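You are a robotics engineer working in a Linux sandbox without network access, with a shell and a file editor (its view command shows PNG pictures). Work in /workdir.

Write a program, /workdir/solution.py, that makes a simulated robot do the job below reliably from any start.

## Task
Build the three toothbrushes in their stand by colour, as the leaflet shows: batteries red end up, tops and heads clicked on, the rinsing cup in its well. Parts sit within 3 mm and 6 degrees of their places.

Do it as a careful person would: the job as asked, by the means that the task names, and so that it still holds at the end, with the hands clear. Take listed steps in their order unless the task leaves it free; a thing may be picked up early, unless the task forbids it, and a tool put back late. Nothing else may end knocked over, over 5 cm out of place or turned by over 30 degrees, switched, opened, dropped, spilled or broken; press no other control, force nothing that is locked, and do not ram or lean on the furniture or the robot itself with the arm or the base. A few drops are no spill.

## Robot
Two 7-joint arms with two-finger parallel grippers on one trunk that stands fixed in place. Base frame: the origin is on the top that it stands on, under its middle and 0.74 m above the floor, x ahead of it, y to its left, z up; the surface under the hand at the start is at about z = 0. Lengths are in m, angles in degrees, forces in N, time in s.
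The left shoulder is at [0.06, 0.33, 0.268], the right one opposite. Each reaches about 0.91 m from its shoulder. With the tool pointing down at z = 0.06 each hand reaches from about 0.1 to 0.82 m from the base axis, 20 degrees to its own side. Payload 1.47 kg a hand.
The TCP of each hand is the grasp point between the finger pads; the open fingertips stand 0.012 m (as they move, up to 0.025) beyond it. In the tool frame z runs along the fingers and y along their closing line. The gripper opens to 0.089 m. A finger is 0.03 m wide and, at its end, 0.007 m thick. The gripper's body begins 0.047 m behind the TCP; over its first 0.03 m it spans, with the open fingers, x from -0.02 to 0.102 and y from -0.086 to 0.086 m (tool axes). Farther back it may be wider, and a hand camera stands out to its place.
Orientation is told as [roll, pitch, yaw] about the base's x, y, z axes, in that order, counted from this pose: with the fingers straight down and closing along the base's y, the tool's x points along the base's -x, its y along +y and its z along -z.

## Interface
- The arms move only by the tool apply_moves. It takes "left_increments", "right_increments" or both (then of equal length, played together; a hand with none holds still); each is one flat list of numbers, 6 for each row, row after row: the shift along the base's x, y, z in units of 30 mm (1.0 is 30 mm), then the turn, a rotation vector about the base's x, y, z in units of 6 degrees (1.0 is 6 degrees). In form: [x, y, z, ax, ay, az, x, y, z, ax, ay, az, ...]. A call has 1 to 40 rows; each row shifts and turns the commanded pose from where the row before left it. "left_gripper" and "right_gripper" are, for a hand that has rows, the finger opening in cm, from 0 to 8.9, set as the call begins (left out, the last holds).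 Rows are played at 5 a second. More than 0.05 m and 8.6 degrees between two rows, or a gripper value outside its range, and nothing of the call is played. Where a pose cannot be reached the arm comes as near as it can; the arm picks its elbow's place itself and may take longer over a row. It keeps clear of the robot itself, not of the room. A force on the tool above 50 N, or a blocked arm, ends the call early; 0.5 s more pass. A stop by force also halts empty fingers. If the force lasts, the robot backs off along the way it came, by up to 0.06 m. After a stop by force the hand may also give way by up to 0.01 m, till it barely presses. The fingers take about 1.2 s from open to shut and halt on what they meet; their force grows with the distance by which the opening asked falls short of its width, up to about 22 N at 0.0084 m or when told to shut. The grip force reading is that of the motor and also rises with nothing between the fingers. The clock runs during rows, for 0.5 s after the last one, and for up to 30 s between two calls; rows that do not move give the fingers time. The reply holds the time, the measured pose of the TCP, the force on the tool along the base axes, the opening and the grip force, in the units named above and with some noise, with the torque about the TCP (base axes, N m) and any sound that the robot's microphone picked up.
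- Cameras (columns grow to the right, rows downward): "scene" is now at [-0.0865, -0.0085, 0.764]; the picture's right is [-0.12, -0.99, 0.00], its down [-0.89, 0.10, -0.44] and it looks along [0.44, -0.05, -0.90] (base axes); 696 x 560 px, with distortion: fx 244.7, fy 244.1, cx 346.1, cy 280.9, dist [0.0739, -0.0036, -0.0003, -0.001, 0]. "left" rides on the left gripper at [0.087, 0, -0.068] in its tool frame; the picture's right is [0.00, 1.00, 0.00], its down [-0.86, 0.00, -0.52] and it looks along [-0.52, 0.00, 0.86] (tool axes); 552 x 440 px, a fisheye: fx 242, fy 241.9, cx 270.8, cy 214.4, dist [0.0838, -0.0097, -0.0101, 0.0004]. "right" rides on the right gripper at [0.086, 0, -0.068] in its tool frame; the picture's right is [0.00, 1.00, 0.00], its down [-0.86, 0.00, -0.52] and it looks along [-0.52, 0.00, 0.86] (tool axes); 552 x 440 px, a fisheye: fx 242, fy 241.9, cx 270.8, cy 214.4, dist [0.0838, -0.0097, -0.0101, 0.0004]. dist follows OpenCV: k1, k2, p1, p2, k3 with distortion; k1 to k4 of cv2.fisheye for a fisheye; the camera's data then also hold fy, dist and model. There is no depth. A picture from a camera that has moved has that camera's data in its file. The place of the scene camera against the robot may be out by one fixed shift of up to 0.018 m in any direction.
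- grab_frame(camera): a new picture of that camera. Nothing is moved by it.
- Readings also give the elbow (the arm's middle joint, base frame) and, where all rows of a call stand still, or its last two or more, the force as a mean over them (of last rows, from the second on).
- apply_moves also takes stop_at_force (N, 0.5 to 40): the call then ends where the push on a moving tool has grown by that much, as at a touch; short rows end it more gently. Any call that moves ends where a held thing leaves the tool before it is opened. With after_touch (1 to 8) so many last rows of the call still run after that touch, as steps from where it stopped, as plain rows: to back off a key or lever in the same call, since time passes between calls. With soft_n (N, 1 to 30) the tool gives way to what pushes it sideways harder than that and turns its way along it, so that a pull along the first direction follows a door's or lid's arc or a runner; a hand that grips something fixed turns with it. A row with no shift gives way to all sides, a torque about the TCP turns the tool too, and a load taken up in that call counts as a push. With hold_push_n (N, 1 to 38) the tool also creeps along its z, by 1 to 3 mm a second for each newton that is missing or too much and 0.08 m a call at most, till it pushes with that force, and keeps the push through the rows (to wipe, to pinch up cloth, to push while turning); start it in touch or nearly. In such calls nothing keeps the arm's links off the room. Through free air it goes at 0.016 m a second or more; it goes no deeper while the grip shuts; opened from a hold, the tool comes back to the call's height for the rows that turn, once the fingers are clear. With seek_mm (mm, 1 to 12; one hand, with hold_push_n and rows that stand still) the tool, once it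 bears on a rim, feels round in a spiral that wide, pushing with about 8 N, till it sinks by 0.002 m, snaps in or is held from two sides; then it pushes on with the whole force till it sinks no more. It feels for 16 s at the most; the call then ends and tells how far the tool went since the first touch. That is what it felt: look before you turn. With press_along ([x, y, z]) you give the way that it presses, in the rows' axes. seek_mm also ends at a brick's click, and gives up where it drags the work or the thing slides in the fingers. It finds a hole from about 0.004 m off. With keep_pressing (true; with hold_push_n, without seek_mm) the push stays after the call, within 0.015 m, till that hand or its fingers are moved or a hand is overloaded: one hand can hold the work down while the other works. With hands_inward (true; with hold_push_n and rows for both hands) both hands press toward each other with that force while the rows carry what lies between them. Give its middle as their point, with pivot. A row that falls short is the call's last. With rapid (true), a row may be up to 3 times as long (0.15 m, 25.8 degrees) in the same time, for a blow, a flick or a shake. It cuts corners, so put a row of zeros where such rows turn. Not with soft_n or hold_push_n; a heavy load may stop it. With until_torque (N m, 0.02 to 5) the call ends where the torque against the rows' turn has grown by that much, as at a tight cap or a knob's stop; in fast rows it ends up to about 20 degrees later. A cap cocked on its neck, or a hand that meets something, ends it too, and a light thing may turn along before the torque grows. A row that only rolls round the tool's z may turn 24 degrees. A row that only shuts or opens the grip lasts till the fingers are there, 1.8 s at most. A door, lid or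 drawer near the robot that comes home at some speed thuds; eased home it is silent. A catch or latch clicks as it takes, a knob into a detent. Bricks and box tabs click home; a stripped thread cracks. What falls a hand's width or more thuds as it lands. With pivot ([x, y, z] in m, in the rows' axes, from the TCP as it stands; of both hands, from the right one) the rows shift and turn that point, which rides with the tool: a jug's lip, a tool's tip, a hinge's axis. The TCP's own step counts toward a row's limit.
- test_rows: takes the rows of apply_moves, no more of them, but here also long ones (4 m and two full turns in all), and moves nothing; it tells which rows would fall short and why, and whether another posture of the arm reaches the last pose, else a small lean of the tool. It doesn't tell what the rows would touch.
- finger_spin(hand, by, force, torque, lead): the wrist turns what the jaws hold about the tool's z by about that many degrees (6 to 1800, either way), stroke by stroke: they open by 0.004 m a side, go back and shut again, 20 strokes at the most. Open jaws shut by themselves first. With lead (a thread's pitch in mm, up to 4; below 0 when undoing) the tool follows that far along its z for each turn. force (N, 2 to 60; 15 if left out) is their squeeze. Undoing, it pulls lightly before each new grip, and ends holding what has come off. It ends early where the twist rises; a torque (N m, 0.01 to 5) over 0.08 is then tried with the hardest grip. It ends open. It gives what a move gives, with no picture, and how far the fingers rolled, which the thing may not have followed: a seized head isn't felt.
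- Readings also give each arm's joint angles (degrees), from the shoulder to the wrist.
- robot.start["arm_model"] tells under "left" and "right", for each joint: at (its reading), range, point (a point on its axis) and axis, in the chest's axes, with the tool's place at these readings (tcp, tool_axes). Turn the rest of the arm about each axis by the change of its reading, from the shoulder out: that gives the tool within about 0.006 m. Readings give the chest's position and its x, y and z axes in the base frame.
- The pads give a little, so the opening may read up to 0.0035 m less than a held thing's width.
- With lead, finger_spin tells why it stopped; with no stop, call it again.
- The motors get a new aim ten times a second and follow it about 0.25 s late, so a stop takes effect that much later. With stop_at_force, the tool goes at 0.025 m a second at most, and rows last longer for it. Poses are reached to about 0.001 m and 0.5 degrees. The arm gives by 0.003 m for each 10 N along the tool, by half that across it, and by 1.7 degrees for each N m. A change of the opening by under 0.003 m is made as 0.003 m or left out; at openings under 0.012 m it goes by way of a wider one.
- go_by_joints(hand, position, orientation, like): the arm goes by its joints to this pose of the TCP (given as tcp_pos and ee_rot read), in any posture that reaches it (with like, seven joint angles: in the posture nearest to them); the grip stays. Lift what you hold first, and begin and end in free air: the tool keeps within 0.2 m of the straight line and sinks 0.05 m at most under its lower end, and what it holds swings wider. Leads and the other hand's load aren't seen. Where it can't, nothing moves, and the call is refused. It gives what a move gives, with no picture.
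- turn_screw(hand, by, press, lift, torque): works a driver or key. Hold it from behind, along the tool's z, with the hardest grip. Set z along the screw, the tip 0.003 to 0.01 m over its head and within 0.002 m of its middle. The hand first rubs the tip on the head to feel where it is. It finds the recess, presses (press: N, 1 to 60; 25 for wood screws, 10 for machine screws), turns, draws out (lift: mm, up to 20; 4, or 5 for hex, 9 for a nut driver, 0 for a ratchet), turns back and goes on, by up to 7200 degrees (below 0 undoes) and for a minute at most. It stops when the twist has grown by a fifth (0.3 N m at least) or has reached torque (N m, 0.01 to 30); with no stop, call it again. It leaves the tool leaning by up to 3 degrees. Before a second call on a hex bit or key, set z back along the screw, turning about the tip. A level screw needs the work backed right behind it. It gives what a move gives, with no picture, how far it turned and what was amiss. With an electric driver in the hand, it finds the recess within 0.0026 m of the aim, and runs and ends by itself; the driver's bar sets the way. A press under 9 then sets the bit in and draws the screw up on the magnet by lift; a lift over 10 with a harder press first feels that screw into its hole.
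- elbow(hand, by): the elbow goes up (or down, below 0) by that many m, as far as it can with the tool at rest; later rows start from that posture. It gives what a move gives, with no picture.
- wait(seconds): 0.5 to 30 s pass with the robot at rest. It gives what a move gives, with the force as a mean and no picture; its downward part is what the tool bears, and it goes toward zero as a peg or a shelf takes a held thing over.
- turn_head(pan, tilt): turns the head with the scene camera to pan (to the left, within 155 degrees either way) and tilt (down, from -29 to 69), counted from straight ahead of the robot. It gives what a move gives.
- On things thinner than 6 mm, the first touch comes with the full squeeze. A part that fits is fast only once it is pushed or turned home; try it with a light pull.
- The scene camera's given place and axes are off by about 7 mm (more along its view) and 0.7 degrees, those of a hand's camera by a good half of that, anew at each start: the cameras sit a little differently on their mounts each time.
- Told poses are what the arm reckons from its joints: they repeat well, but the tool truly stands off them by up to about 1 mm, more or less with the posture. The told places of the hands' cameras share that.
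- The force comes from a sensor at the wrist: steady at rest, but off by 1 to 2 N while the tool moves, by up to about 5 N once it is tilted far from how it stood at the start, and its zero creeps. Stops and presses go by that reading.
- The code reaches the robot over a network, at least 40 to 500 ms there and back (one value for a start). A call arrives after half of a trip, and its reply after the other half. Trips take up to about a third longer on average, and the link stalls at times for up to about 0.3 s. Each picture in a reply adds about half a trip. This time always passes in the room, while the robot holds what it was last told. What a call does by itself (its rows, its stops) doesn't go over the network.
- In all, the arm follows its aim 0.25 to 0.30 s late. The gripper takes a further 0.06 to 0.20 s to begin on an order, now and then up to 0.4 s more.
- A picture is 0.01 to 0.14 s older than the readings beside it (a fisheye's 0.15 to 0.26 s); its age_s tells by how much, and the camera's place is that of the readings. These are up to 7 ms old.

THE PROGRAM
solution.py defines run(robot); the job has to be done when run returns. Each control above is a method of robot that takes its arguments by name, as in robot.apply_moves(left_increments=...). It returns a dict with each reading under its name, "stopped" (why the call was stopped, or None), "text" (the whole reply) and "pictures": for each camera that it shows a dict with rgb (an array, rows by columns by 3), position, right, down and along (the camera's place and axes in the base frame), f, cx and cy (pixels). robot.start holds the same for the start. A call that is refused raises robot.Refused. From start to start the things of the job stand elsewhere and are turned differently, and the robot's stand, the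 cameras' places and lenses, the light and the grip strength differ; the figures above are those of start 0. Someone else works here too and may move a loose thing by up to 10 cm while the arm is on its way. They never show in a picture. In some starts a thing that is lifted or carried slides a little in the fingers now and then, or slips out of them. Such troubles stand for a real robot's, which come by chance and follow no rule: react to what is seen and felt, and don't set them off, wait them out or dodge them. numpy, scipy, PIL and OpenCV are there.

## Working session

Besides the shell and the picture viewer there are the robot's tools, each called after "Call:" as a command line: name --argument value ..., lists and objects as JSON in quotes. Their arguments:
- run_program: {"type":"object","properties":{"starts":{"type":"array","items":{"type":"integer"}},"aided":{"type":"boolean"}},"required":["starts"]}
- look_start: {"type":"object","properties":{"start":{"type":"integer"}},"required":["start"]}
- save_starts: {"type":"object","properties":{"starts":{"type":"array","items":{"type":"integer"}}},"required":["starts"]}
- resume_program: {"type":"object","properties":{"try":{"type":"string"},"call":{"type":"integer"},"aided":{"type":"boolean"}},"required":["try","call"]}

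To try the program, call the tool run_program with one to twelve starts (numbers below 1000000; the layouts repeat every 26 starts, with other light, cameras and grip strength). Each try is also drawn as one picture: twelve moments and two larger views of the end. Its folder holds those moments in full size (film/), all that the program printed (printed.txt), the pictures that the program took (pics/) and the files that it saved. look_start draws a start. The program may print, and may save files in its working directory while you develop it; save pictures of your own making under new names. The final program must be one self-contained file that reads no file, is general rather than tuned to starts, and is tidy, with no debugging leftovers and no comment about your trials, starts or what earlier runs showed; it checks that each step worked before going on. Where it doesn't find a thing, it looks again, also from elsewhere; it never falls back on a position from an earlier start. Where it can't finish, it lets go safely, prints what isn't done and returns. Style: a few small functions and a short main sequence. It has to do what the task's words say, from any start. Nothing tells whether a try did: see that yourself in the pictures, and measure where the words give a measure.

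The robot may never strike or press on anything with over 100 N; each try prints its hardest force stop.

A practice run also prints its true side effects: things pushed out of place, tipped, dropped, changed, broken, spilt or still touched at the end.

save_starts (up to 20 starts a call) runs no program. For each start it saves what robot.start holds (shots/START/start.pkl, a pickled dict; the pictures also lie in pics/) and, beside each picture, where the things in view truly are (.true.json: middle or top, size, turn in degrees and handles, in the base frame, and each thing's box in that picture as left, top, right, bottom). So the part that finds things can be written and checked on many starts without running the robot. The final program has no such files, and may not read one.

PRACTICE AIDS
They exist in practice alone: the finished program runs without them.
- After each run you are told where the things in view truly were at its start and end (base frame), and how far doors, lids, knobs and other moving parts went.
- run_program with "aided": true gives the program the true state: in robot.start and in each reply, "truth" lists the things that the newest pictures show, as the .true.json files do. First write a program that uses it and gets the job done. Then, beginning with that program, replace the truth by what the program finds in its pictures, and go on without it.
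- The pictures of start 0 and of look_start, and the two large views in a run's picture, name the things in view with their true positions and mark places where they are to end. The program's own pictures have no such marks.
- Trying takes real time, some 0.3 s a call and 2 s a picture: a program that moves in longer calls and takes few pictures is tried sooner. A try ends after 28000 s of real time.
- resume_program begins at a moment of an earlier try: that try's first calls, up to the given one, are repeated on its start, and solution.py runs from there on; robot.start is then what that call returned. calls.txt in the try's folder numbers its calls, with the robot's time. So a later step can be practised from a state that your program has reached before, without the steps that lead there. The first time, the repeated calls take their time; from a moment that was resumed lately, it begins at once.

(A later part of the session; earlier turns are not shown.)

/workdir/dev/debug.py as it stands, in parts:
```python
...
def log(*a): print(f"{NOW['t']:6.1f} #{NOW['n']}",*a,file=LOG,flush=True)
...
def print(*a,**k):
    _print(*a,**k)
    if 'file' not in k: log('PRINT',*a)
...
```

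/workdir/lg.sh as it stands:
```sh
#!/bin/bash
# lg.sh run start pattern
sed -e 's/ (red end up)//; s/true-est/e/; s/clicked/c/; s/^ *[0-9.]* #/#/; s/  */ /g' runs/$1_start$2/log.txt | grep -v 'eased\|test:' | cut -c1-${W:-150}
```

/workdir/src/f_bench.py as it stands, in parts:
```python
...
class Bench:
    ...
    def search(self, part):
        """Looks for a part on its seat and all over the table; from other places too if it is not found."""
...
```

Call:
run_program --starts '[23,7,10,11,12,14,15]' --aided true

```text
start 23: the program ran to its end; ended at 1025 s after 637 calls; force stops 0; side effects: none; picture: runs/025_start23/film.png
truly, at the start (base frame, m): toothbrush stand middle [0.198, -0.153, 0.015], turned 4.0 degrees; rinsing cup middle [0.408, -0.525, 0.041], turned 22.0 degrees; blue brush grip middle [0.276, 0.052, 0.037], turned -27.0 degrees; battery middle [0.299, -0.024, 0.025], turned 134.0 degrees; pink brush grip middle [0.388, 0.195, 0.037], turned -95.0 degrees; battery middle [0.417, -0.449, 0.025], turned 26.0 degrees; green brush grip middle [0.383, 0.148, 0.037], turned 84.0 degrees; battery middle [0.318, -0.243, 0.025], turned 70.0 degrees; blue motor top middle [0.278, 0.273, 0.014], turned -147.0 degrees; blue brush head middle [0.469, -0.272, 0.054], turned -72.0 degrees; pink motor top middle [0.452, 0.105, 0.014], turned 107.0 degrees; pink brush head middle [0.485, -0.319, 0.054], turned -72.0 degrees; green motor top middle [0.146, 0.1, 0.014], turned -41.0 degrees; green brush head middle [0.454, -0.224, 0.054], turned -72.0 degrees; leaflet middle [0.653, -0.066, 0.133], turned -87.0 degrees
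truly, at the end (base frame, m): toothbrush stand middle [0.198, -0.153, 0.015], turned 4.0 degrees; rinsing cup middle [0.288, -0.142, 0.051], turned 59.0 degrees; blue brush grip middle [0.1, -0.155, 0.047], turned -8.0 degrees; pink brush grip middle [0.16, -0.151, 0.047], turned -1.0 degrees; green brush grip middle [0.22, -0.147, 0.047], turned 76.0 degrees; blue motor top middle [0.1, -0.155, 0.113], turned 4.0 degrees; blue brush head middle [0.1, -0.157, 0.171], turned 3.0 degrees; pink motor top middle [0.16, -0.151, 0.113], turned 3.0 degrees; pink brush head middle [0.16, -0.153, 0.171], turned 4.0 degrees; green motor top middle [0.22, -0.147, 0.113], turned 5.0 degrees; green brush head middle [0.22, -0.149, 0.171], turned 4.0 degrees; parts block middle [0.444, -0.281, 0.016], turned -72.0 degrees
the toothbrushes are built and the cup is in its well

start 7: the program ran to its end; ended at 968 s after 589 calls; force stops 0; side effects: none; picture: runs/025_start7/film.png
truly, at the start (base frame, m): toothbrush stand middle [0.379, -0.165, 0.015], turned -164.0 degrees; rinsing cup middle [0.296, -0.53, 0.041], turned -140.0 degrees; blue brush grip middle [0.173, 0.225, 0.037], turned 125.0 degrees; battery middle [0.334, -0.339, 0.025], turned -34.0 degrees; pink brush grip middle [0.389, 0.078, 0.037], turned -15.0 degrees; battery middle [0.238, -0.441, 0.025], turned -83.0 degrees; green brush grip middle [0.265, 0.286, 0.037], turned 129.0 degrees; battery middle [0.212, -0.207, 0.025], turned 54.0 degrees; blue motor top middle [0.47, 0.2, 0.014], turned -3.0 degrees; blue brush head middle [0.461, -0.421, 0.054], turned -99.0 degrees; pink motor top middle [0.306, -0.021, 0.037], turned -87.0 degrees; pink brush head middle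 [0.454, -0.47, 0.054], turned -99.0 degrees; green motor top middle [0.319, 0.035, 0.037], turned -76.0 degrees; green brush head middle [0.469, -0.371, 0.054], turned -99.0 degrees; parts block middle [0.435, -0.417, 0.016], turned -99.0 degrees; leaflet middle [0.651, -0.159, 0.133], turned -86.0 degrees
truly, at the end (base frame, m): toothbrush stand middle [0.379, -0.165, 0.015], turned -164.0 degrees; rinsing cup middle [0.293, -0.193, 0.051], turned -65.0 degrees; blue brush grip middle [0.475, -0.142, 0.047], turned -101.0 degrees; pink brush grip middle [0.417, -0.158, 0.047], turned -44.0 degrees; green brush grip middle [0.359, -0.175, 0.047], turned 130.0 degrees; battery middle [0.358, -0.175, 0.071], turned 40.0 degrees; blue motor top middle [0.475, -0.142, 0.113], turned -165.0 degrees; blue brush head middle [0.474, -0.14, 0.171], turned -165.0 degrees; pink motor top middle [0.417, -0.158, 0.113], turned -165.0 degrees; pink brush head middle [0.417, -0.157, 0.171], turned -165.0 degrees; green motor top middle [0.359, -0.175, 0.113], turned -163.0 degrees; green brush head middle [0.358, -0.173, 0.171], turned -164.0 degrees; parts block middle [0.435, -0.418, 0.016], turned -99.0 degrees
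the toothbrushes are built and the cup is in its well

start 10: the program ran to its end; ended at 959 s after 636 calls; force stops 0; side effects: none; picture: runs/025_start10/film.png
truly, at the start (base frame, m): toothbrush stand middle [0.328, 0.119, 0.015], turned -89.0 degrees; rinsing cup middle [0.312, -0.304, 0.041], turned -143.0 degrees; blue brush grip middle [0.174, 0.507, 0.037], turned 97.0 degrees; battery middle [0.199, 0.125, 0.025], turned 68.0 degrees; pink brush grip middle [0.485, 0.364, 0.037], turned -173.0 degrees; battery middle [0.132, -0.125, 0.025], turned 109.0 degrees; green brush grip middle [0.452, 0.053, 0.037], turned 136.0 degrees; battery middle [0.486, 0.112, 0.025], turned -110.0 degrees; blue motor top middle [0.311, 0.42, 0.014], turned 32.0 degrees; blue brush head middle [0.469, -0.182, 0.054], turned -104.0 degrees; pink motor top middle [0.428, 0.262, 0.014], turned -43.0 degrees; pink brush head middle [0.456, -0.231, 0.054], turned -104.0 degrees; green motor top middle [0.408, 0.392, 0.014], turned 109.0 degrees; green brush head middle [0.481, -0.134, 0.054], turned -104.0 degrees; parts block middle [0.443, -0.176, 0.016], turned -104.0 degrees; leaflet middle [0.666, 0.08, 0.133], turned -87.0 degrees
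truly, at the end (base frame, m): toothbrush stand middle [0.328, 0.119, 0.015], turned -89.0 degrees; rinsing cup middle [0.334, 0.029, 0.051], turned -129.0 degrees; blue brush grip middle [0.33, 0.216, 0.047], turned 24.0 degrees; pink brush grip middle [0.331, 0.157, 0.047], turned 143.0 degrees; green brush grip middle [0.332, 0.097, 0.047], turned 154.0 degrees; blue motor top middle [0.33, 0.216, 0.113], turned -88.0 degrees; blue brush head middle [0.328, 0.216, 0.171], turned -88.0 degrees; pink motor top middle [0.331, 0.157, 0.113], turned -88.0 degrees; pink brush head middle [0.329, 0.157, 0.171], turned -88.0 degrees; green motor top middle [0.332, 0.097, 0.113], turned -87.0 degrees; green brush head middle [0.331, 0.097, 0.171], turned -88.0 degrees
the toothbrushes are built and the cup is in its well

start 11: the program ran to its end; ended at 1170 s after 629 calls; force stops 0; side effects: none; picture: runs/025_start11/film.png
truly, at the start (base frame, m): toothbrush stand middle [0.281, 0.05, 0.015], turned -92.0 degrees; rinsing cup middle [0.275, -0.369, 0.041], turned 103.0 degrees; blue brush grip middle [0.195, 0.449, 0.037], turned -114.0 degrees; battery middle [0.173, 0.072, 0.025], turned -38.0 degrees; pink brush grip middle [0.162, 0.218, 0.037], turned -139.0 degrees; battery middle [0.437, -0.042, 0.025], turned 150.0 degrees; green brush grip middle [0.442, 0.121, 0.037], turned -166.0 degrees; battery middle [0.104, -0.091, 0.025], turned -175.0 degrees; blue motor top middle [0.401, 0.42, 0.014], turned -30.0 degrees; blue brush head middle [0.32, -0.207, 0.054], turned -106.0 degrees; pink motor top middle [0.434, 0.227, 0.014], turned -175.0 degrees; pink brush head middle [0.307, -0.255, 0.054], turned -106.0 degrees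; green motor top middle [0.41, 0.327, 0.014], turned -4.0 degrees; green brush head middle [0.334, -0.159, 0.054], turned -106.0 degrees; parts block middle [0.295, -0.2, 0.016], turned -106.0 degrees; leaflet middle [0.619, 0.124, 0.133], turned -93.0 degrees
truly, at the end (base frame, m): toothbrush stand middle [0.281, 0.05, 0.015], turned -92.0 degrees; rinsing cup middle [0.281, -0.04, 0.051], turned 117.0 degrees; blue brush grip middle [0.288, 0.148, 0.047], turned 170.0 degrees; pink brush grip middle [0.286, 0.088, 0.047], turned -157.0 degrees; green brush grip middle [0.284, 0.028, 0.047], turned 162.0 degrees; blue motor top middle [0.288, 0.148, 0.113], turned -92.0 degrees; blue brush head middle [0.287, 0.148, 0.171], turned -92.0 degrees; pink motor top middle [0.286, 0.088, 0.113], turned -92.0 degrees; pink brush head middle [0.285, 0.088, 0.171], turned -93.0 degrees; green motor top middle [0.284, 0.028, 0.113], turned -92.0 degrees; green brush head middle [0.283, 0.028, 0.171], turned -92.0 degrees; parts block middle [0.293, -0.201, 0.016], turned -106.0 degrees
the toothbrushes are built and the cup is in its well

start 12: the program ran to its end; ended at 1119 s after 728 calls; force stops 0; side effects: none; picture: runs/025_start12/film.png
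truly, at the start (base frame, m): toothbrush stand middle [0.381, -0.057, 0.015], turned 38.0 degrees; rinsing cup middle [0.237, -0.445, 0.041], turned -162.0 degrees; blue brush grip middle [0.223, 0.291, 0.037], turned 79.0 degrees; battery middle [0.175, -0.256, 0.025], turned -58.0 degrees; pink brush grip middle [0.556, 0.252, 0.037], turned 97.0 degrees; battery middle [0.234, -0.333, 0.025], turned 112.0 degrees; green brush grip middle [0.457, 0.23, 0.037], turned 97.0 degrees; battery middle [0.333, -0.267, 0.025], turned 4.0 degrees; blue motor top middle [0.384, 0.359, 0.014], turned 129.0 degrees; blue brush head middle [0.473, -0.31, 0.054], turned -101.0 degrees; pink motor top middle [0.403, 0.165, 0.014], turned 97.0 degrees; pink brush head middle [0.464, -0.359, 0.054], turned -101.0 degrees; green motor top middle [0.293, 0.223, 0.014], turned -51.0 degrees; green brush head middle [0.482, -0.261, 0.054], turned -101.0 degrees; parts block middle [0.447, -0.305, 0.016], turned -101.0 degrees; leaflet middle [0.655, -0.064, 0.133], turned -84.0 degrees
truly, at the end (base frame, m): toothbrush stand middle [0.381, -0.057, 0.015], turned 38.0 degrees; rinsing cup middle [0.449, 0.002, 0.051], turned -79.0 degrees; blue brush grip middle [0.301, -0.114, 0.047], turned 102.0 degrees; pink brush grip middle [0.349, -0.076, 0.047], turned 47.0 degrees; green brush grip middle [0.396, -0.039, 0.047], turned 61.0 degrees; blue motor top middle [0.301, -0.114, 0.113], turned 39.0 degrees; blue brush head middle [0.302, -0.115, 0.171], turned 39.0 degrees; pink motor top middle [0.349, -0.076, 0.113], turned 39.0 degrees; pink brush head middle [0.35, -0.078, 0.171], turned 39.0 degrees; green motor top middle [0.396, -0.039, 0.113], turned 37.0 degrees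; green brush head middle [0.397, -0.04, 0.171], turned 38.0 degrees; parts block middle [0.447, -0.305, 0.016], turned -101.0 degrees
the green battery (red end up) is not seen in its place; looking again
the fingers did not close on the green top; looking again
the toothbrushes are built and the cup is in its well

start 14: the program ran to its end; ended at 1035 s after 627 calls; force stops 0; side effects: none; picture: runs/025_start14/film.png
truly, at the start (base frame, m): toothbrush stand middle [0.269, 0.014, 0.015], turned 8.0 degrees; rinsing cup middle [0.438, -0.452, 0.041], turned -49.0 degrees; blue brush grip middle [0.51, 0.122, 0.037], turned 42.0 degrees; battery middle [0.467, -0.222, 0.025], turned -101.0 degrees; pink brush grip middle [0.449, -0.008, 0.037], turned -3.0 degrees; battery middle [0.578, -0.161, 0.025], turned -23.0 degrees; green brush grip middle [0.208, 0.255, 0.037], turned 128.0 degrees; battery middle [0.529, -0.233, 0.025], turned 4.0 degrees; blue motor top middle [0.424, 0.247, 0.014], turned 89.0 degrees; blue brush head middle [0.396, -0.249, 0.054], turned -101.0 degrees; pink motor top middle [0.393, 0.149, 0.014], turned 91.0 degrees; pink brush head middle [0.387, -0.298, 0.054], turned -101.0 degrees; green motor top middle [0.497, 0.211, 0.014], turned 34.0 degrees; green brush head middle [0.406, -0.2, 0.054], turned -101.0 degrees; parts block middle [0.37, -0.244, 0.016], turned -101.0 degrees; leaflet middle [0.662, 0.086, 0.133], turned -90.0 degrees
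truly, at the end (base frame, m): toothbrush stand middle [0.269, 0.014, 0.015], turned 8.0 degrees; rinsing cup middle [0.358, 0.031, 0.051], turned 19.0 degrees; blue brush grip middle [0.172, 0.004, 0.047], turned -9.0 degrees; pink brush grip middle [0.231, 0.013, 0.047], turned 20.0 degrees; green brush grip middle [0.291, 0.021, 0.047], turned 137.0 degrees; blue motor top middle [0.172, 0.004, 0.113], turned 9.0 degrees; blue brush head middle [0.172, 0.003, 0.171], turned 8.0 degrees; pink motor top middle [0.231, 0.013, 0.113], turned 8.0 degrees; pink brush head middle [0.232, 0.011, 0.171], turned 8.0 degrees; green motor top middle [0.291, 0.021, 0.113], turned 8.0 degrees; green brush head middle [0.291, 0.02, 0.171], turned 8.0 degrees; parts block middle [0.37, -0.245, 0.016], turned -101.0 degrees
the toothbrushes are built and the cup is in its well

start 15: the program ran to its end; ended at 1635 s after 887 calls; force stops 0; side effects: none; picture: runs/025_start15/film.png
truly, at the start (base frame, m): toothbrush stand middle [0.298, 0.16, 0.015], turned 117.0 degrees; rinsing cup middle [0.187, -0.115, 0.041], turned -82.0 degrees; blue brush grip middle [0.461, 0.307, 0.037], turned -172.0 degrees; battery middle [0.431, 0.236, 0.025], turned -32.0 degrees; pink brush grip middle [0.149, 0.474, 0.037], turned 108.0 degrees; battery middle [0.43, -0.303, 0.025], turned -74.0 degrees; green brush grip middle [0.448, 0.118, 0.037], turned 117.0 degrees; battery middle [0.199, -0.173, 0.025], turned -126.0 degrees; blue motor top middle [0.394, 0.466, 0.014], turned -144.0 degrees; blue brush head middle [0.423, -0.15, 0.054], turned -107.0 degrees; pink motor top middle [0.375, 0.346, 0.014], turned -164.0 degrees; pink brush head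 middle [0.408, -0.198, 0.054], turned -107.0 degrees; green motor top middle [0.275, 0.422, 0.014], turned -22.0 degrees; green brush head middle [0.437, -0.102, 0.054], turned -107.0 degrees; leaflet middle [0.609, 0.114, 0.133], turned -91.0 degrees; parts block middle [0.398, -0.143, 0.016], turned -107.0 degrees
truly, at the end (base frame, m): toothbrush stand middle [0.298, 0.16, 0.015], turned 117.0 degrees; rinsing cup middle [0.253, 0.238, 0.051], turned -56.0 degrees; blue brush grip middle [0.338, 0.071, 0.047], turned 155.0 degrees; pink brush grip middle [0.31, 0.125, 0.047], turned -3.0 degrees; green brush grip middle [0.284, 0.177, 0.047], turned 124.0 degrees; blue motor top middle [0.338, 0.071, 0.113], turned 117.0 degrees; blue brush head middle [0.34, 0.072, 0.171], turned 117.0 degrees; pink motor top middle [0.31, 0.125, 0.113], turned 118.0 degrees; pink brush head middle [0.312, 0.125, 0.171], turned 117.0 degrees; green motor top middle [0.284, 0.177, 0.113], turned 118.0 degrees; green brush head middle [0.286, 0.178, 0.171], turned 117.0 degrees
the pink battery (red end up) slipped out of the fingers; looking again
the pink battery (red end up) is not seen in its place; looking again
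the green battery (red end up) slipped out of the fingers; looking again
the toothbrushes are built and the cup is in its well
```

```bash
cd /workdir && for s in 23 7 10 11 12 14 15; do echo "== $s"; ./lg.sh 025 $s | grep 'txt\|PRINT\|REFUSED\|unlike\|posture\|fallen\|slow' | grep -v 'heard: snap\|heard: a snap\|toothbrushes are'; done; python3 - <<'E'
import glob,re,numpy as np,collections
D=collections.defaultdict(list)
for f in glob.glob('/workdir/runs/02[45]*/log.txt'):
    for l in open(f):
        m=re.search(r'(seated|relocated|faced) \w+ (\w+)(?: \(red end up\))? ([\d.]+)(?: ([\d.]+))?',l)
        if m: D[m[1],m[2]].append(float(m[3]))
        if m and m[1]=='seated': D['tint',m[2]].append(float(m[4]))
        m=re.search(r'held ([\d.]+) o ([\d.]+)',l)
        if m: D['held',str(round(float(m[2])/14))].append(float(m[1]))
        m=re.search(r'  stand ([\d.]+)',l)
        if m: D['stand',''].append(float(m[1]))
for k,v in sorted(D.items()): print(k,len(v),np.sort(v)[:8],np.median(v))
E
```

```text
== 23
#401 REFUSED go_by_joints it found no way there; nothing moved
== 7
== 10
== 11
#10 slow hop 1.5 [-4.8, -39.2, -0.9, 139.0, -0.8, 80.3, -155.2] [41.9, -14.5, 0.0, 120.1, 0.0, 74.6, -138.1]
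#317 posture left [0.0641, 0.3072, 0.5652] [ -18. -10. 26. 155. -102. 3. -64.]
#448 slow hop 1.5 [52.7, -15.3, 0.6, 139.2, 0.2, 56.2, -98.4] [9.4, -25.8, -0.2, 136.6, 0.0, 69.3, -81.6]
== 12
#240 PRINT the green battery is not seen in its place; looking again
#271 fallen green battery 0.21 taken False (384.3 -50.1 88.0) (-37.7 166.8) e (6.1 12.6 7.4) tilt 0
#428 PRINT the fingers did not close on the green top; looking again
#460 fallen green top 0.86 taken False (335.2 195.0 14.5) (-15.3 93.3) e (0.2 -1.3 1.6) tilt 94
#482 fallen green top 0.86 taken False (334.9 195.4 16.2) (-15.3 94.5) e (0.6 -1.6 0.7) tilt 94
== 14
#97 txt: the left tool went since the first touch: [0.0024, 0.0011, 0.0001]
== 15
#38 slow hop 1.5 [59.3, 10.8, 1.8, 108.4, -0.1, 60.9, 49.9] [55.8, 8.1, 3.1, 115.3, -0.4, 56.8, -41.9]
#198 txt: stopped in row 4 (right hand): the held thing left the tool; the commanded pose is now the measured one
#198 PRINT the pink battery slipped out of the fingers; looking again
#228 fallen pink battery 0.76 taken False (199.3 -173.5 -0.5) (0.0 0.0) e (-0.3 0.5 0.5) tilt 0
#260 PRINT the pink battery is not seen in its place; looking again
#291 fallen pink battery 0.79 taken False (433.5 -305.6 5.3) (138.6 88.4) e (0.2 0.1 1.0) tilt 90
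#328 fallen green battery 0.79 taken False (433.5 -305.9 4.9) (138.3 88.1) e (0.2 0.3 1.3) tilt 90
#349 fallen green battery 0.72 taken False (433.5 -305.9 6.3) (138.3 89.2) e (0.2 0.3 0.4) tilt 90
#359 txt: stopped in row 4 (right hand): the held thing left the tool; the commanded pose is now the measured one
#359 PRINT the green battery slipped out of the fingers; looking again
#390 fallen green battery 0.82 taken False (433.3 -306.8 5.0) (138.1 87.9) e (0.3 0.1 1.1) tilt 90
#411 fallen green battery 0.73 taken False (433.3 -306.8 5.9) (138.1 88.7) e (0.3 0.1 0.5) tilt 90
#689 txt: the left tool went since the first touch: [0.0002, -0.0056, 0.0007]
('faced', 'top') 82 [0.07 0.08 0.46 0.49 0.49 0.59 0.65 0.82] 0.9
('held', '1') 111 [0.37 0.43 0.45 0.47 0.48 0.49 0.51 0.52] 0.76
('held', '2') 79 [0.52 0.55 0.61 0.63 0.64 0.64 0.66 0.66] 0.78
('held', '4') 12 [0.36 0.56 0.61 0.66 0.68 0.68 0.7  0.73] 0.69
('relocated', 'battery') 43 [0.48 0.58 0.59 0.61 0.64 0.66 0.67 0.71] 0.79
('relocated', 'cup') 13 [0.57 0.68 0.69 0.7  0.7  0.71 0.71 0.73] 0.71
('relocated', 'grip') 39 [0.69 0.69 0.72 0.73 0.75 0.75 0.76 0.76] 0.82
('relocated', 'head') 36 [0.48 0.49 0.51 0.56 0.6  0.62 0.88 0.88] 0.91
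('relocated', 'top') 171 [0.   0.49 0.6  0.61 0.63 0.66 0.72 0.73] 0.92
('seated', 'battery') 48 [0.   0.   0.   0.   0.08 0.24 0.32 0.34] 0.645
('seated', 'cup') 24 [0.47 0.61 0.61 0.61 0.62 0.63 0.64 0.65] 0.685
('seated', 'grip') 39 [0.52 0.6  0.62 0.7  0.7  0.72 0.75 0.75] 0.78
('seated', 'head') 72 [0.46 0.48 0.48 0.48 0.54 0.54 0.55 0.56] 0.67
('seated', 'top') 41 [0.   0.   0.   0.89 0.91 0.91 0.91 0.91] 0.93
('stand', '') 424 [0.5  0.53 0.55 0.55 0.59 0.6  0.62 0.63] 0.86
('tint', 'battery') 48 [0.   0.   0.   0.   0.   0.25 0.31 0.38] 0.88
('tint', 'cup') 24 [0.56 0.83 0.84 0.91 0.94 0.94 0.94 0.94] 0.965
('tint', 'grip') 39 [0.89 0.94 0.95 0.95 0.95 0.99 1.   1.  ] 1.0
('tint', 'head') 72 [0.13 0.16 0.17 0.18 0.18 0.18 0.2  0.2 ] 0.36
('tint', 'top') 41 [0.   0.   0.17 0.89 0.92 0.94 0.97 0.99] 0.99
```

```bash
cd /workdir && ls && wc -l src/*.py dev/*.py && cat build.sh lg.sh
```

```text
__pycache__
build.sh
dev
lay.py
lay_a.png
lay_b.png
lg.sh
pics
runs
shots
solution.py
src
src_old1
src_old2
start0
v.png
    86 src/a_base.py
    80 src/b_things.py
   159 src/c_see.py
   166 src/d_find.py
   210 src/e_hand.py
   322 src/f_bench.py
   239 src/g_work.py
    16 dev/arm.py
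    37 dev/cal0.py
    30 dev/col.py
    62 dev/collect.py
    73 dev/debug.py
    10 dev/hand.py
    12 dev/hand2.py
    28 dev/lib0.py
    43 dev/lib1.py
    22 dev/meas.py
    17 dev/mont.py
    53 dev/off.py
    16 dev/p2.py
    15 dev/p3.py
    13 dev/p4.py
     9 dev/p5.py
    38 dev/plan.py
    42 dev/prof.py
    23 dev/room.py
     3 dev/st.py
     6 dev/t1.py
    32 dev/t10.py
    33 dev/t11.py
    14 dev/t12.py
    24 dev/t13.py
    10 dev/t14.py
     3 dev/t15.py
     6 dev/t16.py
    14 dev/t17.py
    30 dev/t18.py
    30 dev/t18b.py
    11 dev/t19.py
    17 dev/t2.py
     8 dev/t20.py
    22 dev/t3.py
    12 dev/t4.py
    23 dev/t5.py
    19 dev/t6.py
    23 dev/t7.py
    13 dev/t8.py
     7 dev/t9.py
    81 dev/vis0.py
    18 dev/x_elbow.py
    36 dev/x_j.py
    17 dev/x_m.py
  2333 total
#!/bin/bash
cd /workdir; cat src/*.py dev/debug.py > solution.py; python3 -m py_compile solution.py; date
#!/bin/bash
# lg.sh run start pattern
sed -e 's/ (red end up)//; s/true-est/e/; s/clicked/c/; s/^ *[0-9.]* #/#/; s/  */ /g' runs/$1_start$2/log.txt | grep -v 'eased\|test:' | cut -c1-${W:-150}
```

```bash
cd /workdir && cat src/a_base.py src/b_things.py src/c_see.py
```

```text
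"""Builds three toothbrushes in their stand in the leaflet's order, then puts the cup in its well.

Poses are 4 x 4 matrices in the base frame. A part's z is its axis and its button or bristles face -x.
A hand's z runs from the TCP back to the wrist, its fingers close along y and its camera sits at -x.
"""
from contextlib import suppress
from dataclasses import dataclass
from itertools import product

import cv2
import numpy as np
from numpy.linalg import inv, norm
from scipy.spatial.transform import Rotation

MM = 0.001


class Setback(Exception):
    """A step did not work, so the robot has to look again."""


# ---------------------------------------------------------------- geometry

def pose(place=(0, 0, 0), yaw=0.0, pitch=0.0):
    (c, cp), (s, sp) = np.cos(np.radians([yaw, pitch])), np.sin(np.radians([yaw, pitch]))
    x, y, z = place
    return np.array([[c * cp, -s, c * sp, x], [s * cp, c, s * sp, y], [-sp, 0, cp, z], [0, 0, 0, 1]])


def put(T, points):
    return points @ T[:3, :3].T + T[:3, 3]


def raised(T, height):
    return pose((0, 0, height)) @ T


def moved(T, step):
    """T after a shift and a turn (rotation vector) about its own origin, both in base axes."""
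    T = T.copy()
    T[:3, :3] = Rotation.from_rotvec(step[3:]).as_matrix() @ T[:3, :3]
    T[:3, 3] += step[:3]
    return T


def step_between(A, B):
    return np.r_[B[:3, 3] - A[:3, 3], Rotation.from_matrix(B[:3, :3] @ A[:3, :3].T).as_rotvec()]


def apart(A, B):
    """The distance between two poses, with a degree counted as nearly two millimetres."""
    return norm(step_between(A, B) * [1, 1, 1, .1, .1, .1])


def yaw_of(T):
    return np.degrees(np.arctan2(-T[0, 1], T[1, 1]))


def pitch_of(T):
    return np.degrees(np.arctan2(-T[2, 0], T[2, 2]))


def wrapped(angle):
    return (angle + 180) % 360 - 180


def unit(v):
    return v / (norm(v, axis=-1, keepdims=True) + 1e-12)


def lathe(*profile, sides=32):
    """Points of a round body about z, from (height, radius) pairs in mm."""
    heights, radii = np.transpose(profile)
    levels = np.union1d(heights, np.arange(heights[0], heights[-1], 10))
    a = np.linspace(0, 2 * np.pi, sides, endpoint=False)
    return np.array([(r * c, r * s, z) for z, r in zip(levels, np.interp(levels, heights, radii))
                     for c, s in zip(np.cos(a), np.sin(a))]) * MM


def lattice(xs, ys, zs):
    return np.array(list(product(xs, ys, zs)), float) * MM


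def slab(xs, ys, top):
    """Points on the top and the bottom of a box, from its limits in mm."""
    return lattice(*(np.linspace(a, b, int((b - a) / 10) + 1) for a, b in (xs, ys)), [0, top])


# ---------------------------------------------------------------- the things of the job

@dataclass(eq=False)
class Kind:
    name: str
    pieces: list                # convex pieces of its outline: (points, colour), None for the part's own colour
    length: float
    width: float
    pinch: float                # how far above its foot the pads take it
    middle: float               # how far above its foot the middle of its coloured body is
    lying: tuple                # height of the middle of its foot, and its pitch, when it lies on the table
    seat: float                 # height of its foot once it is built in
    rim: float                  # height of what it has to pass to get there
    entered: float              # with its foot below this height it is past that rim
    click: float = 0            # the push that clicks it home
    squeeze: float = 0          # the opening asked for to hold it
    mark: np.ndarray = None     # white spot that shows its front
    contrast: float = 0         # how well that spot shows at least when it is in view


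def spot(radius, height, *depths):
    """Points of a round spot that faces -x."""
    across = np.linspace(-radius, radius, 9)
    points = lattice(np.negative(depths), across, across)
    return points[norm(points[:, 1:], axis=1) <= radius * MM] + [0, 0, height * MM]


GRIP = Kind('grip', [(lathe((0, 12.8), (25, 14.8), (66, 14.8)), None),
                     (lathe((66, 11.7), (72, 11.7), (74, 10.3)), None)],
            length=.074, width=.0296, pinch=.055, middle=.036, lying=(.0148, 90), seat=.010, rim=.030, entered=.017)
BATTERY = Kind('battery', [(lathe((0, 7), (31, 7)), 'black'), (lathe((31, 7), (49, 7)), 'shiny red')],
               length=.050, width=.014, pinch=.050, middle=.040, lying=(.007, 90), seat=.046, rim=.084, entered=.065)
TOP = Kind('top', [(lathe((0, 14.7), (15, 14.6), (30, 14.2), (42, 13.2), (52, 10.7), (58, 8.2), (58.7, 6.4)), None)],
           length=.074, width=.029, pinch=.035, middle=.029, lying=(.016, 94), seat=.076, rim=.097, entered=.0805,
           click=24, mark=spot(4.5, 33, 14.2), contrast=.45)
HEAD = Kind('head', [(lathe((0, 7.5), (14, 7.2), (32, 4.1)), None), (lathe((32, 4.1), (44, 3.3), (60, 3.3)), None),
                     (put(pose((0, 0, .066), pitch=90), lathe((-3, 6.9), (1, 6.9), (4.5, 5.8))), None)],
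            length=.073, width=.014, pinch=.034, middle=.029, lying=(.0075, 90), seat=.134, rim=.1495, entered=.147,
            click=18, mark=spot(6, 66, 5, 8, 11), contrast=.15)
CUP = Kind('cup', [(lathe((0, 22.7), (80, 29.1), (82, 27.8)), None)],
           length=.082, width=.058, pinch=.065, middle=.041, lying=(.0227, 85.5), seat=.010, rim=.030, entered=.016, squeeze=.053)

COLOURS = ('blue', 'pink', 'green')
WELLS = {'blue': .06, 'pink': 0, 'green': -.06, 'yellow': -.1265}      # along the stand's y; its front faces -x
RINGS = [(lathe((30, 22.2), sides=48) + [0, WELLS[colour], 0], colour) for colour in COLOURS]
STAND = slab((-52, 43), (-168.5, 94), 30)
BLOCK = slab((-50, 50), (-85, 85), 15)
PEGS = lattice([-26, 26], [-50, 0, 50], [32])
DECK = .032         # no higher than this are the stand and the block's pegs
PEG = .018          # height of a head's foot on its peg
LEAFLET = np.r_[put(pose(pitch=27), lattice([0], range(-210, 211, 15), range(0, 301, 15))),
                put(pose(pitch=27), lattice(range(15, 70, 15), [-210, 210], range(150, 301, 15))),
                lattice(range(60, 200, 15), [-210, 210], range(0, 100, 15))]


@dataclass(eq=False)
class Part:
    kind: Kind
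    colour: str
    pose: np.ndarray = None     # None while it is not known where it is
    clicked: bool = False
    built: bool = False

    def __str__(self):
        return f'{self.colour} {self.kind.name}' + ' (red end up)' * (self.kind is BATTERY)

    @property
    def pieces(self):
        return [(points, colour or self.colour) for points, colour in self.kind.pieces]

    @property
    def tint(self):
        return 'red' if self.kind is BATTERY else self.colour

    @property
    def points(self):
        mark = [] if self.kind.mark is None else [self.kind.mark[::7]]
        return np.concatenate([points[::3] for points, _ in self.pieces] + mark + [[[0, 0, self.kind.length]]])


# ---------------------------------------------------------------- seeing

TABLE_RGB = np.array([.59, .50, .37], np.float32)
HUES = {'blue': (195, 250, .12), 'green': (72, 160, .22), 'pink': (325, 374, .27), 'red': (356, 378, .58),
        'yellow': (37, 58, .66), 'wood': (18, 33, .5)}      # hue from, hue to, least saturation
CELL = 3 * MM
GRID = np.stack(np.meshgrid(np.arange(0, .72, CELL), np.arange(-.63, .63, CELL), [0], indexing='ij'), -1)[:, :, 0]


def sample(image, pixels):
    flat = pixels.reshape(len(pixels), -1, 2).astype(np.float32)
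    return cv2.remap(image, flat, None, cv2.INTER_LINEAR).reshape(pixels.shape[:-1] + image.shape[2:])


class View:
    """A hand camera's picture, colour-balanced on the table. mount is that camera's measured error of place."""

    def __init__(self, picture, mount):
        self.picture, self.mount, self.masks = picture, mount, {}
        self.told = pose(picture['position'])
        self.told[:3, :3] = Rotation.from_matrix(np.c_[picture['right'], picture['down'], picture['along']]).as_matrix()
        rgb = picture['rgb'].astype(np.float32)
        table = sample(rgb, self.pixels(GRID[30:180:4, 20:-20:4])).reshape(-1, 3)
        table = table[table[:, 0] > .5 * np.percentile(table[:, 0], 98)]
        gain = TABLE_RGB / np.median(table, axis=0)
        self.rgb = np.minimum(rgb * gain, 255 * gain.min())     # so that glare stays white
        self.hue, self.saturation, self.value = cv2.split(cv2.cvtColor(cv2.GaussianBlur(self.rgb, (0, 0), .7), cv2.COLOR_RGB2HSV))

    @property
    def frame(self):
        return self.told @ self.mount

    def project(self, rays):
        lens = self.picture
        side = norm(rays[..., :2], axis=-1) + 1e-12
        angle = np.minimum(np.arctan2(side, rays[..., 2]), 1.45)
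        scale = angle * np.polyval([*lens['dist'][::-1], 1], angle ** 2) / side
        return rays[..., :2] * scale[..., None] * [lens['f'], lens['fy']] + [lens['cx'], lens['cy']]

    def pixels(self, points):
        return self.project(put(inv(self.frame), points))

    def mask(self, colour):
        if colour not in self.masks:
            chroma = self.saturation * self.value
            if colour == 'dark':
                mask = (self.value < .27) & (chroma < .075)
            elif colour == 'black':     # a battery's glossy sleeve, which mirrors the table
                around = cv2.medianBlur(np.uint8(np.clip(self.value, 0, 1) * 255), 51) / 255
                mask = (self.mask('dark') > 0) | (self.value < .72 * around) & (self.mask('shiny red') == 0)
            elif colour == 'shiny red':
                mask = self.mask('red') + self.mask('pink') > 0
            elif colour == 'open':      # not hidden by the hand, the lens's rim or a part
                mask = sum(self.mask(other) for other in ('dark', *WELLS)) == 0
                mask[int(self.picture['cy']) + 165:] = False
            elif colour == 'white':
                mask = (self.saturation < .26) & (self.value > .3)
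            else:
                low, high, least = HUES[colour]
                mask = ((self.hue - low) % 360 < high - low) & (self.saturation > least) & (chroma > .03)
            self.masks[colour] = mask.astype(np.float32)
        return self.masks[colour]


def shares(views, points, *colours):
    """Per colour and point, the share of the views with a free sight of the point that show the colour there."""
    hits = seen = 0
    for view in views:
        pixels = view.pixels(points)
        steepness = np.maximum(unit(view.frame[:3, 3] - points)[..., 2], 0) ** 2
        free, *found = (sample(view.mask(colour), pixels) for colour in ('open', *colours))
        hits, seen = hits + steepness * np.array(found), seen + steepness * np.maximum(found, free)
    return hits / np.maximum(seen, .08 * len(views))


def outline(pieces, T):
    """Per convex piece at T (camera axes): the points of its silhouette that others leave free, and the normals there."""
    bodies = [put(T, points) for points, _ in pieces]
    axis = unit(np.concatenate(bodies).mean(0))
    plane = np.linalg.svd(axis[None])[2][1:]
    plane[1] = np.cross(axis, plane[0])

    def flat(points):
        return points @ plane.T / np.maximum(points @ axis, 1e-3)[:, None]

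    rims = [body[cv2.convexHull(flat(body).astype(np.float32) * 1e3, returnPoints=False)[:, 0]] for body in bodies]
    for i, rim in enumerate(rims):
        ahead = np.roll(rim, -1, 0)
        along = np.r_[0, np.cumsum(norm(unit(ahead) - unit(rim), axis=1))]
        count = int(np.clip(along[-1] / .007, 4, 100))
        spots = np.interp(np.linspace(0, along[-1], count, endpoint=False), along, np.arange(len(along)))
        edge, part = spots.astype(int), spots[:, None] % 1
        points, normals = rim[edge] * (1 - part) + ahead[edge] * part, unit(np.cross(ahead[edge], rim[edge]))
        free = np.ones(len(points), bool)
        for j, other in enumerate(rims):
            if j > i or j < i and pieces[j][1] == pieces[i][1]:
                free &= ((unit(points) + .002 * normals) @ np.cross(np.roll(other, -1, 0), other).T > 0).any(1)
        yield points[free], normals[free]


def edges(view, pieces, T, reach, floor):
    """Outline points and normals (camera axes) in free sight, and how many pixels farther out the real edge lies."""
    found, f = [np.zeros((0, 7))], view.picture['f']
    local = inv(view.frame) @ T
    steps = np.arange(-1, 1.001, 1 / np.ceil(2 * max(2, reach * f / norm(local[:3, 3])) + 4))
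    steps *= len(steps) // 2 / 2
    middles = (steps[1:] + steps[:-1]) / 2
    for (points, normals), (_, colour) in zip(outline(pieces, local), pieces):
        if not len(points):
            continue
        pixels = view.project(unit(points)[:, None] + normals[:, None] * steps[:, None] / f)
        inside = sample(view.mask(colour), pixels) > .5
        nearness = np.where(inside[:, :-1] & ~inside[:, 1:] & (abs(middles) < steps[-1] - 2), abs(middles), np.inf)
        window = np.clip(nearness.argmin(1)[:, None] + np.arange(-4, 5), 0, len(middles) - 1)
        change = np.diff(sample(view.rgb, pixels), axis=1)[np.arange(len(points))[:, None], window]
        slope = np.maximum((change * unit(change.sum(1))[:, None]).sum(2), 0) ** 2 + 1e-12
        offset = np.where(np.isfinite(nearness.min(1)), (slope * middles[window]).sum(1) / slope.sum(1), np.inf)
        outside = len(steps) // 2 + 5
        clear = (sample(view.mask('open'), pixels[:, outside]) > .5) | inside[:, outside]
        keep = (clear | np.isfinite(offset)) & (put(view.frame, points)[:, 2] > floor)
        found.append(np.c_[points, normals, offset][keep])
    found = np.concatenate(found)
    return found[:, :3], found[:, 3:6], found[:, 6]


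def on_table(shift=10 * MM, turn=0):
    """Freedoms for fit: likely steps (shift, rotation vector) of a thing that rests on something."""
    return np.diag([shift, shift, 0, 0, 0, np.radians(turn)])


def fit(views, pieces, T, freedoms, floor=-1, reaches=(9, 6, 3, 2), calibrate=False):
    """Moves T until the outline lies on the edges in the views; also gives the share of the outline that does.

    With calibrate, the mount of the camera that took the views is fitted too.
    """
    play = np.diag([4 * MM, 4 * MM, 8 * MM, .005, .005, .005]) * calibrate
    total, match = np.zeros(len(freedoms) + 6), 0
    for reach in reaches:
        rows, offsets, scales = [], [], []
        for view in views:
            points, normals, offset = edges(view, pieces, T, reach * MM, floor)
            scale = view.picture['f'] / norm(points, axis=1)
            outward = normals @ view.frame[:3, :3].T
            by_thing = np.c_[outward, np.cross(put(view.frame, points) - T[:3, 3], outward)] @ freedoms.T
            rows.append(np.c_[by_thing, -np.c_[normals, np.cross(points, normals)] @ play] * scale[:, None])
            offsets.append(offset)
            scales.append(scale)
        rows, offsets, scales = map(np.concatenate, (rows, offsets, scales))
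        hit, step = np.isfinite(offsets), np.zeros(len(total))
        for _ in range(4):
            weighted = rows[hit].T / (1 + ((offsets - rows @ step) / np.maximum(scales * reach * MM / 4, .6))[hit] ** 2)
            step = np.linalg.solve(weighted @ rows[hit] + np.eye(len(step)), weighted @ offsets[hit] - total)
        total += step
        T = moved(T, step[:-6] @ freedoms)
        views[0].mount[:] = views[0].mount @ moved(np.eye(4), step[-6:] @ play)
        match = np.sum(abs(offsets - rows @ step) < np.maximum(1, scales * .8 * MM)) / max(len(offsets), 25)
    return T, match
```

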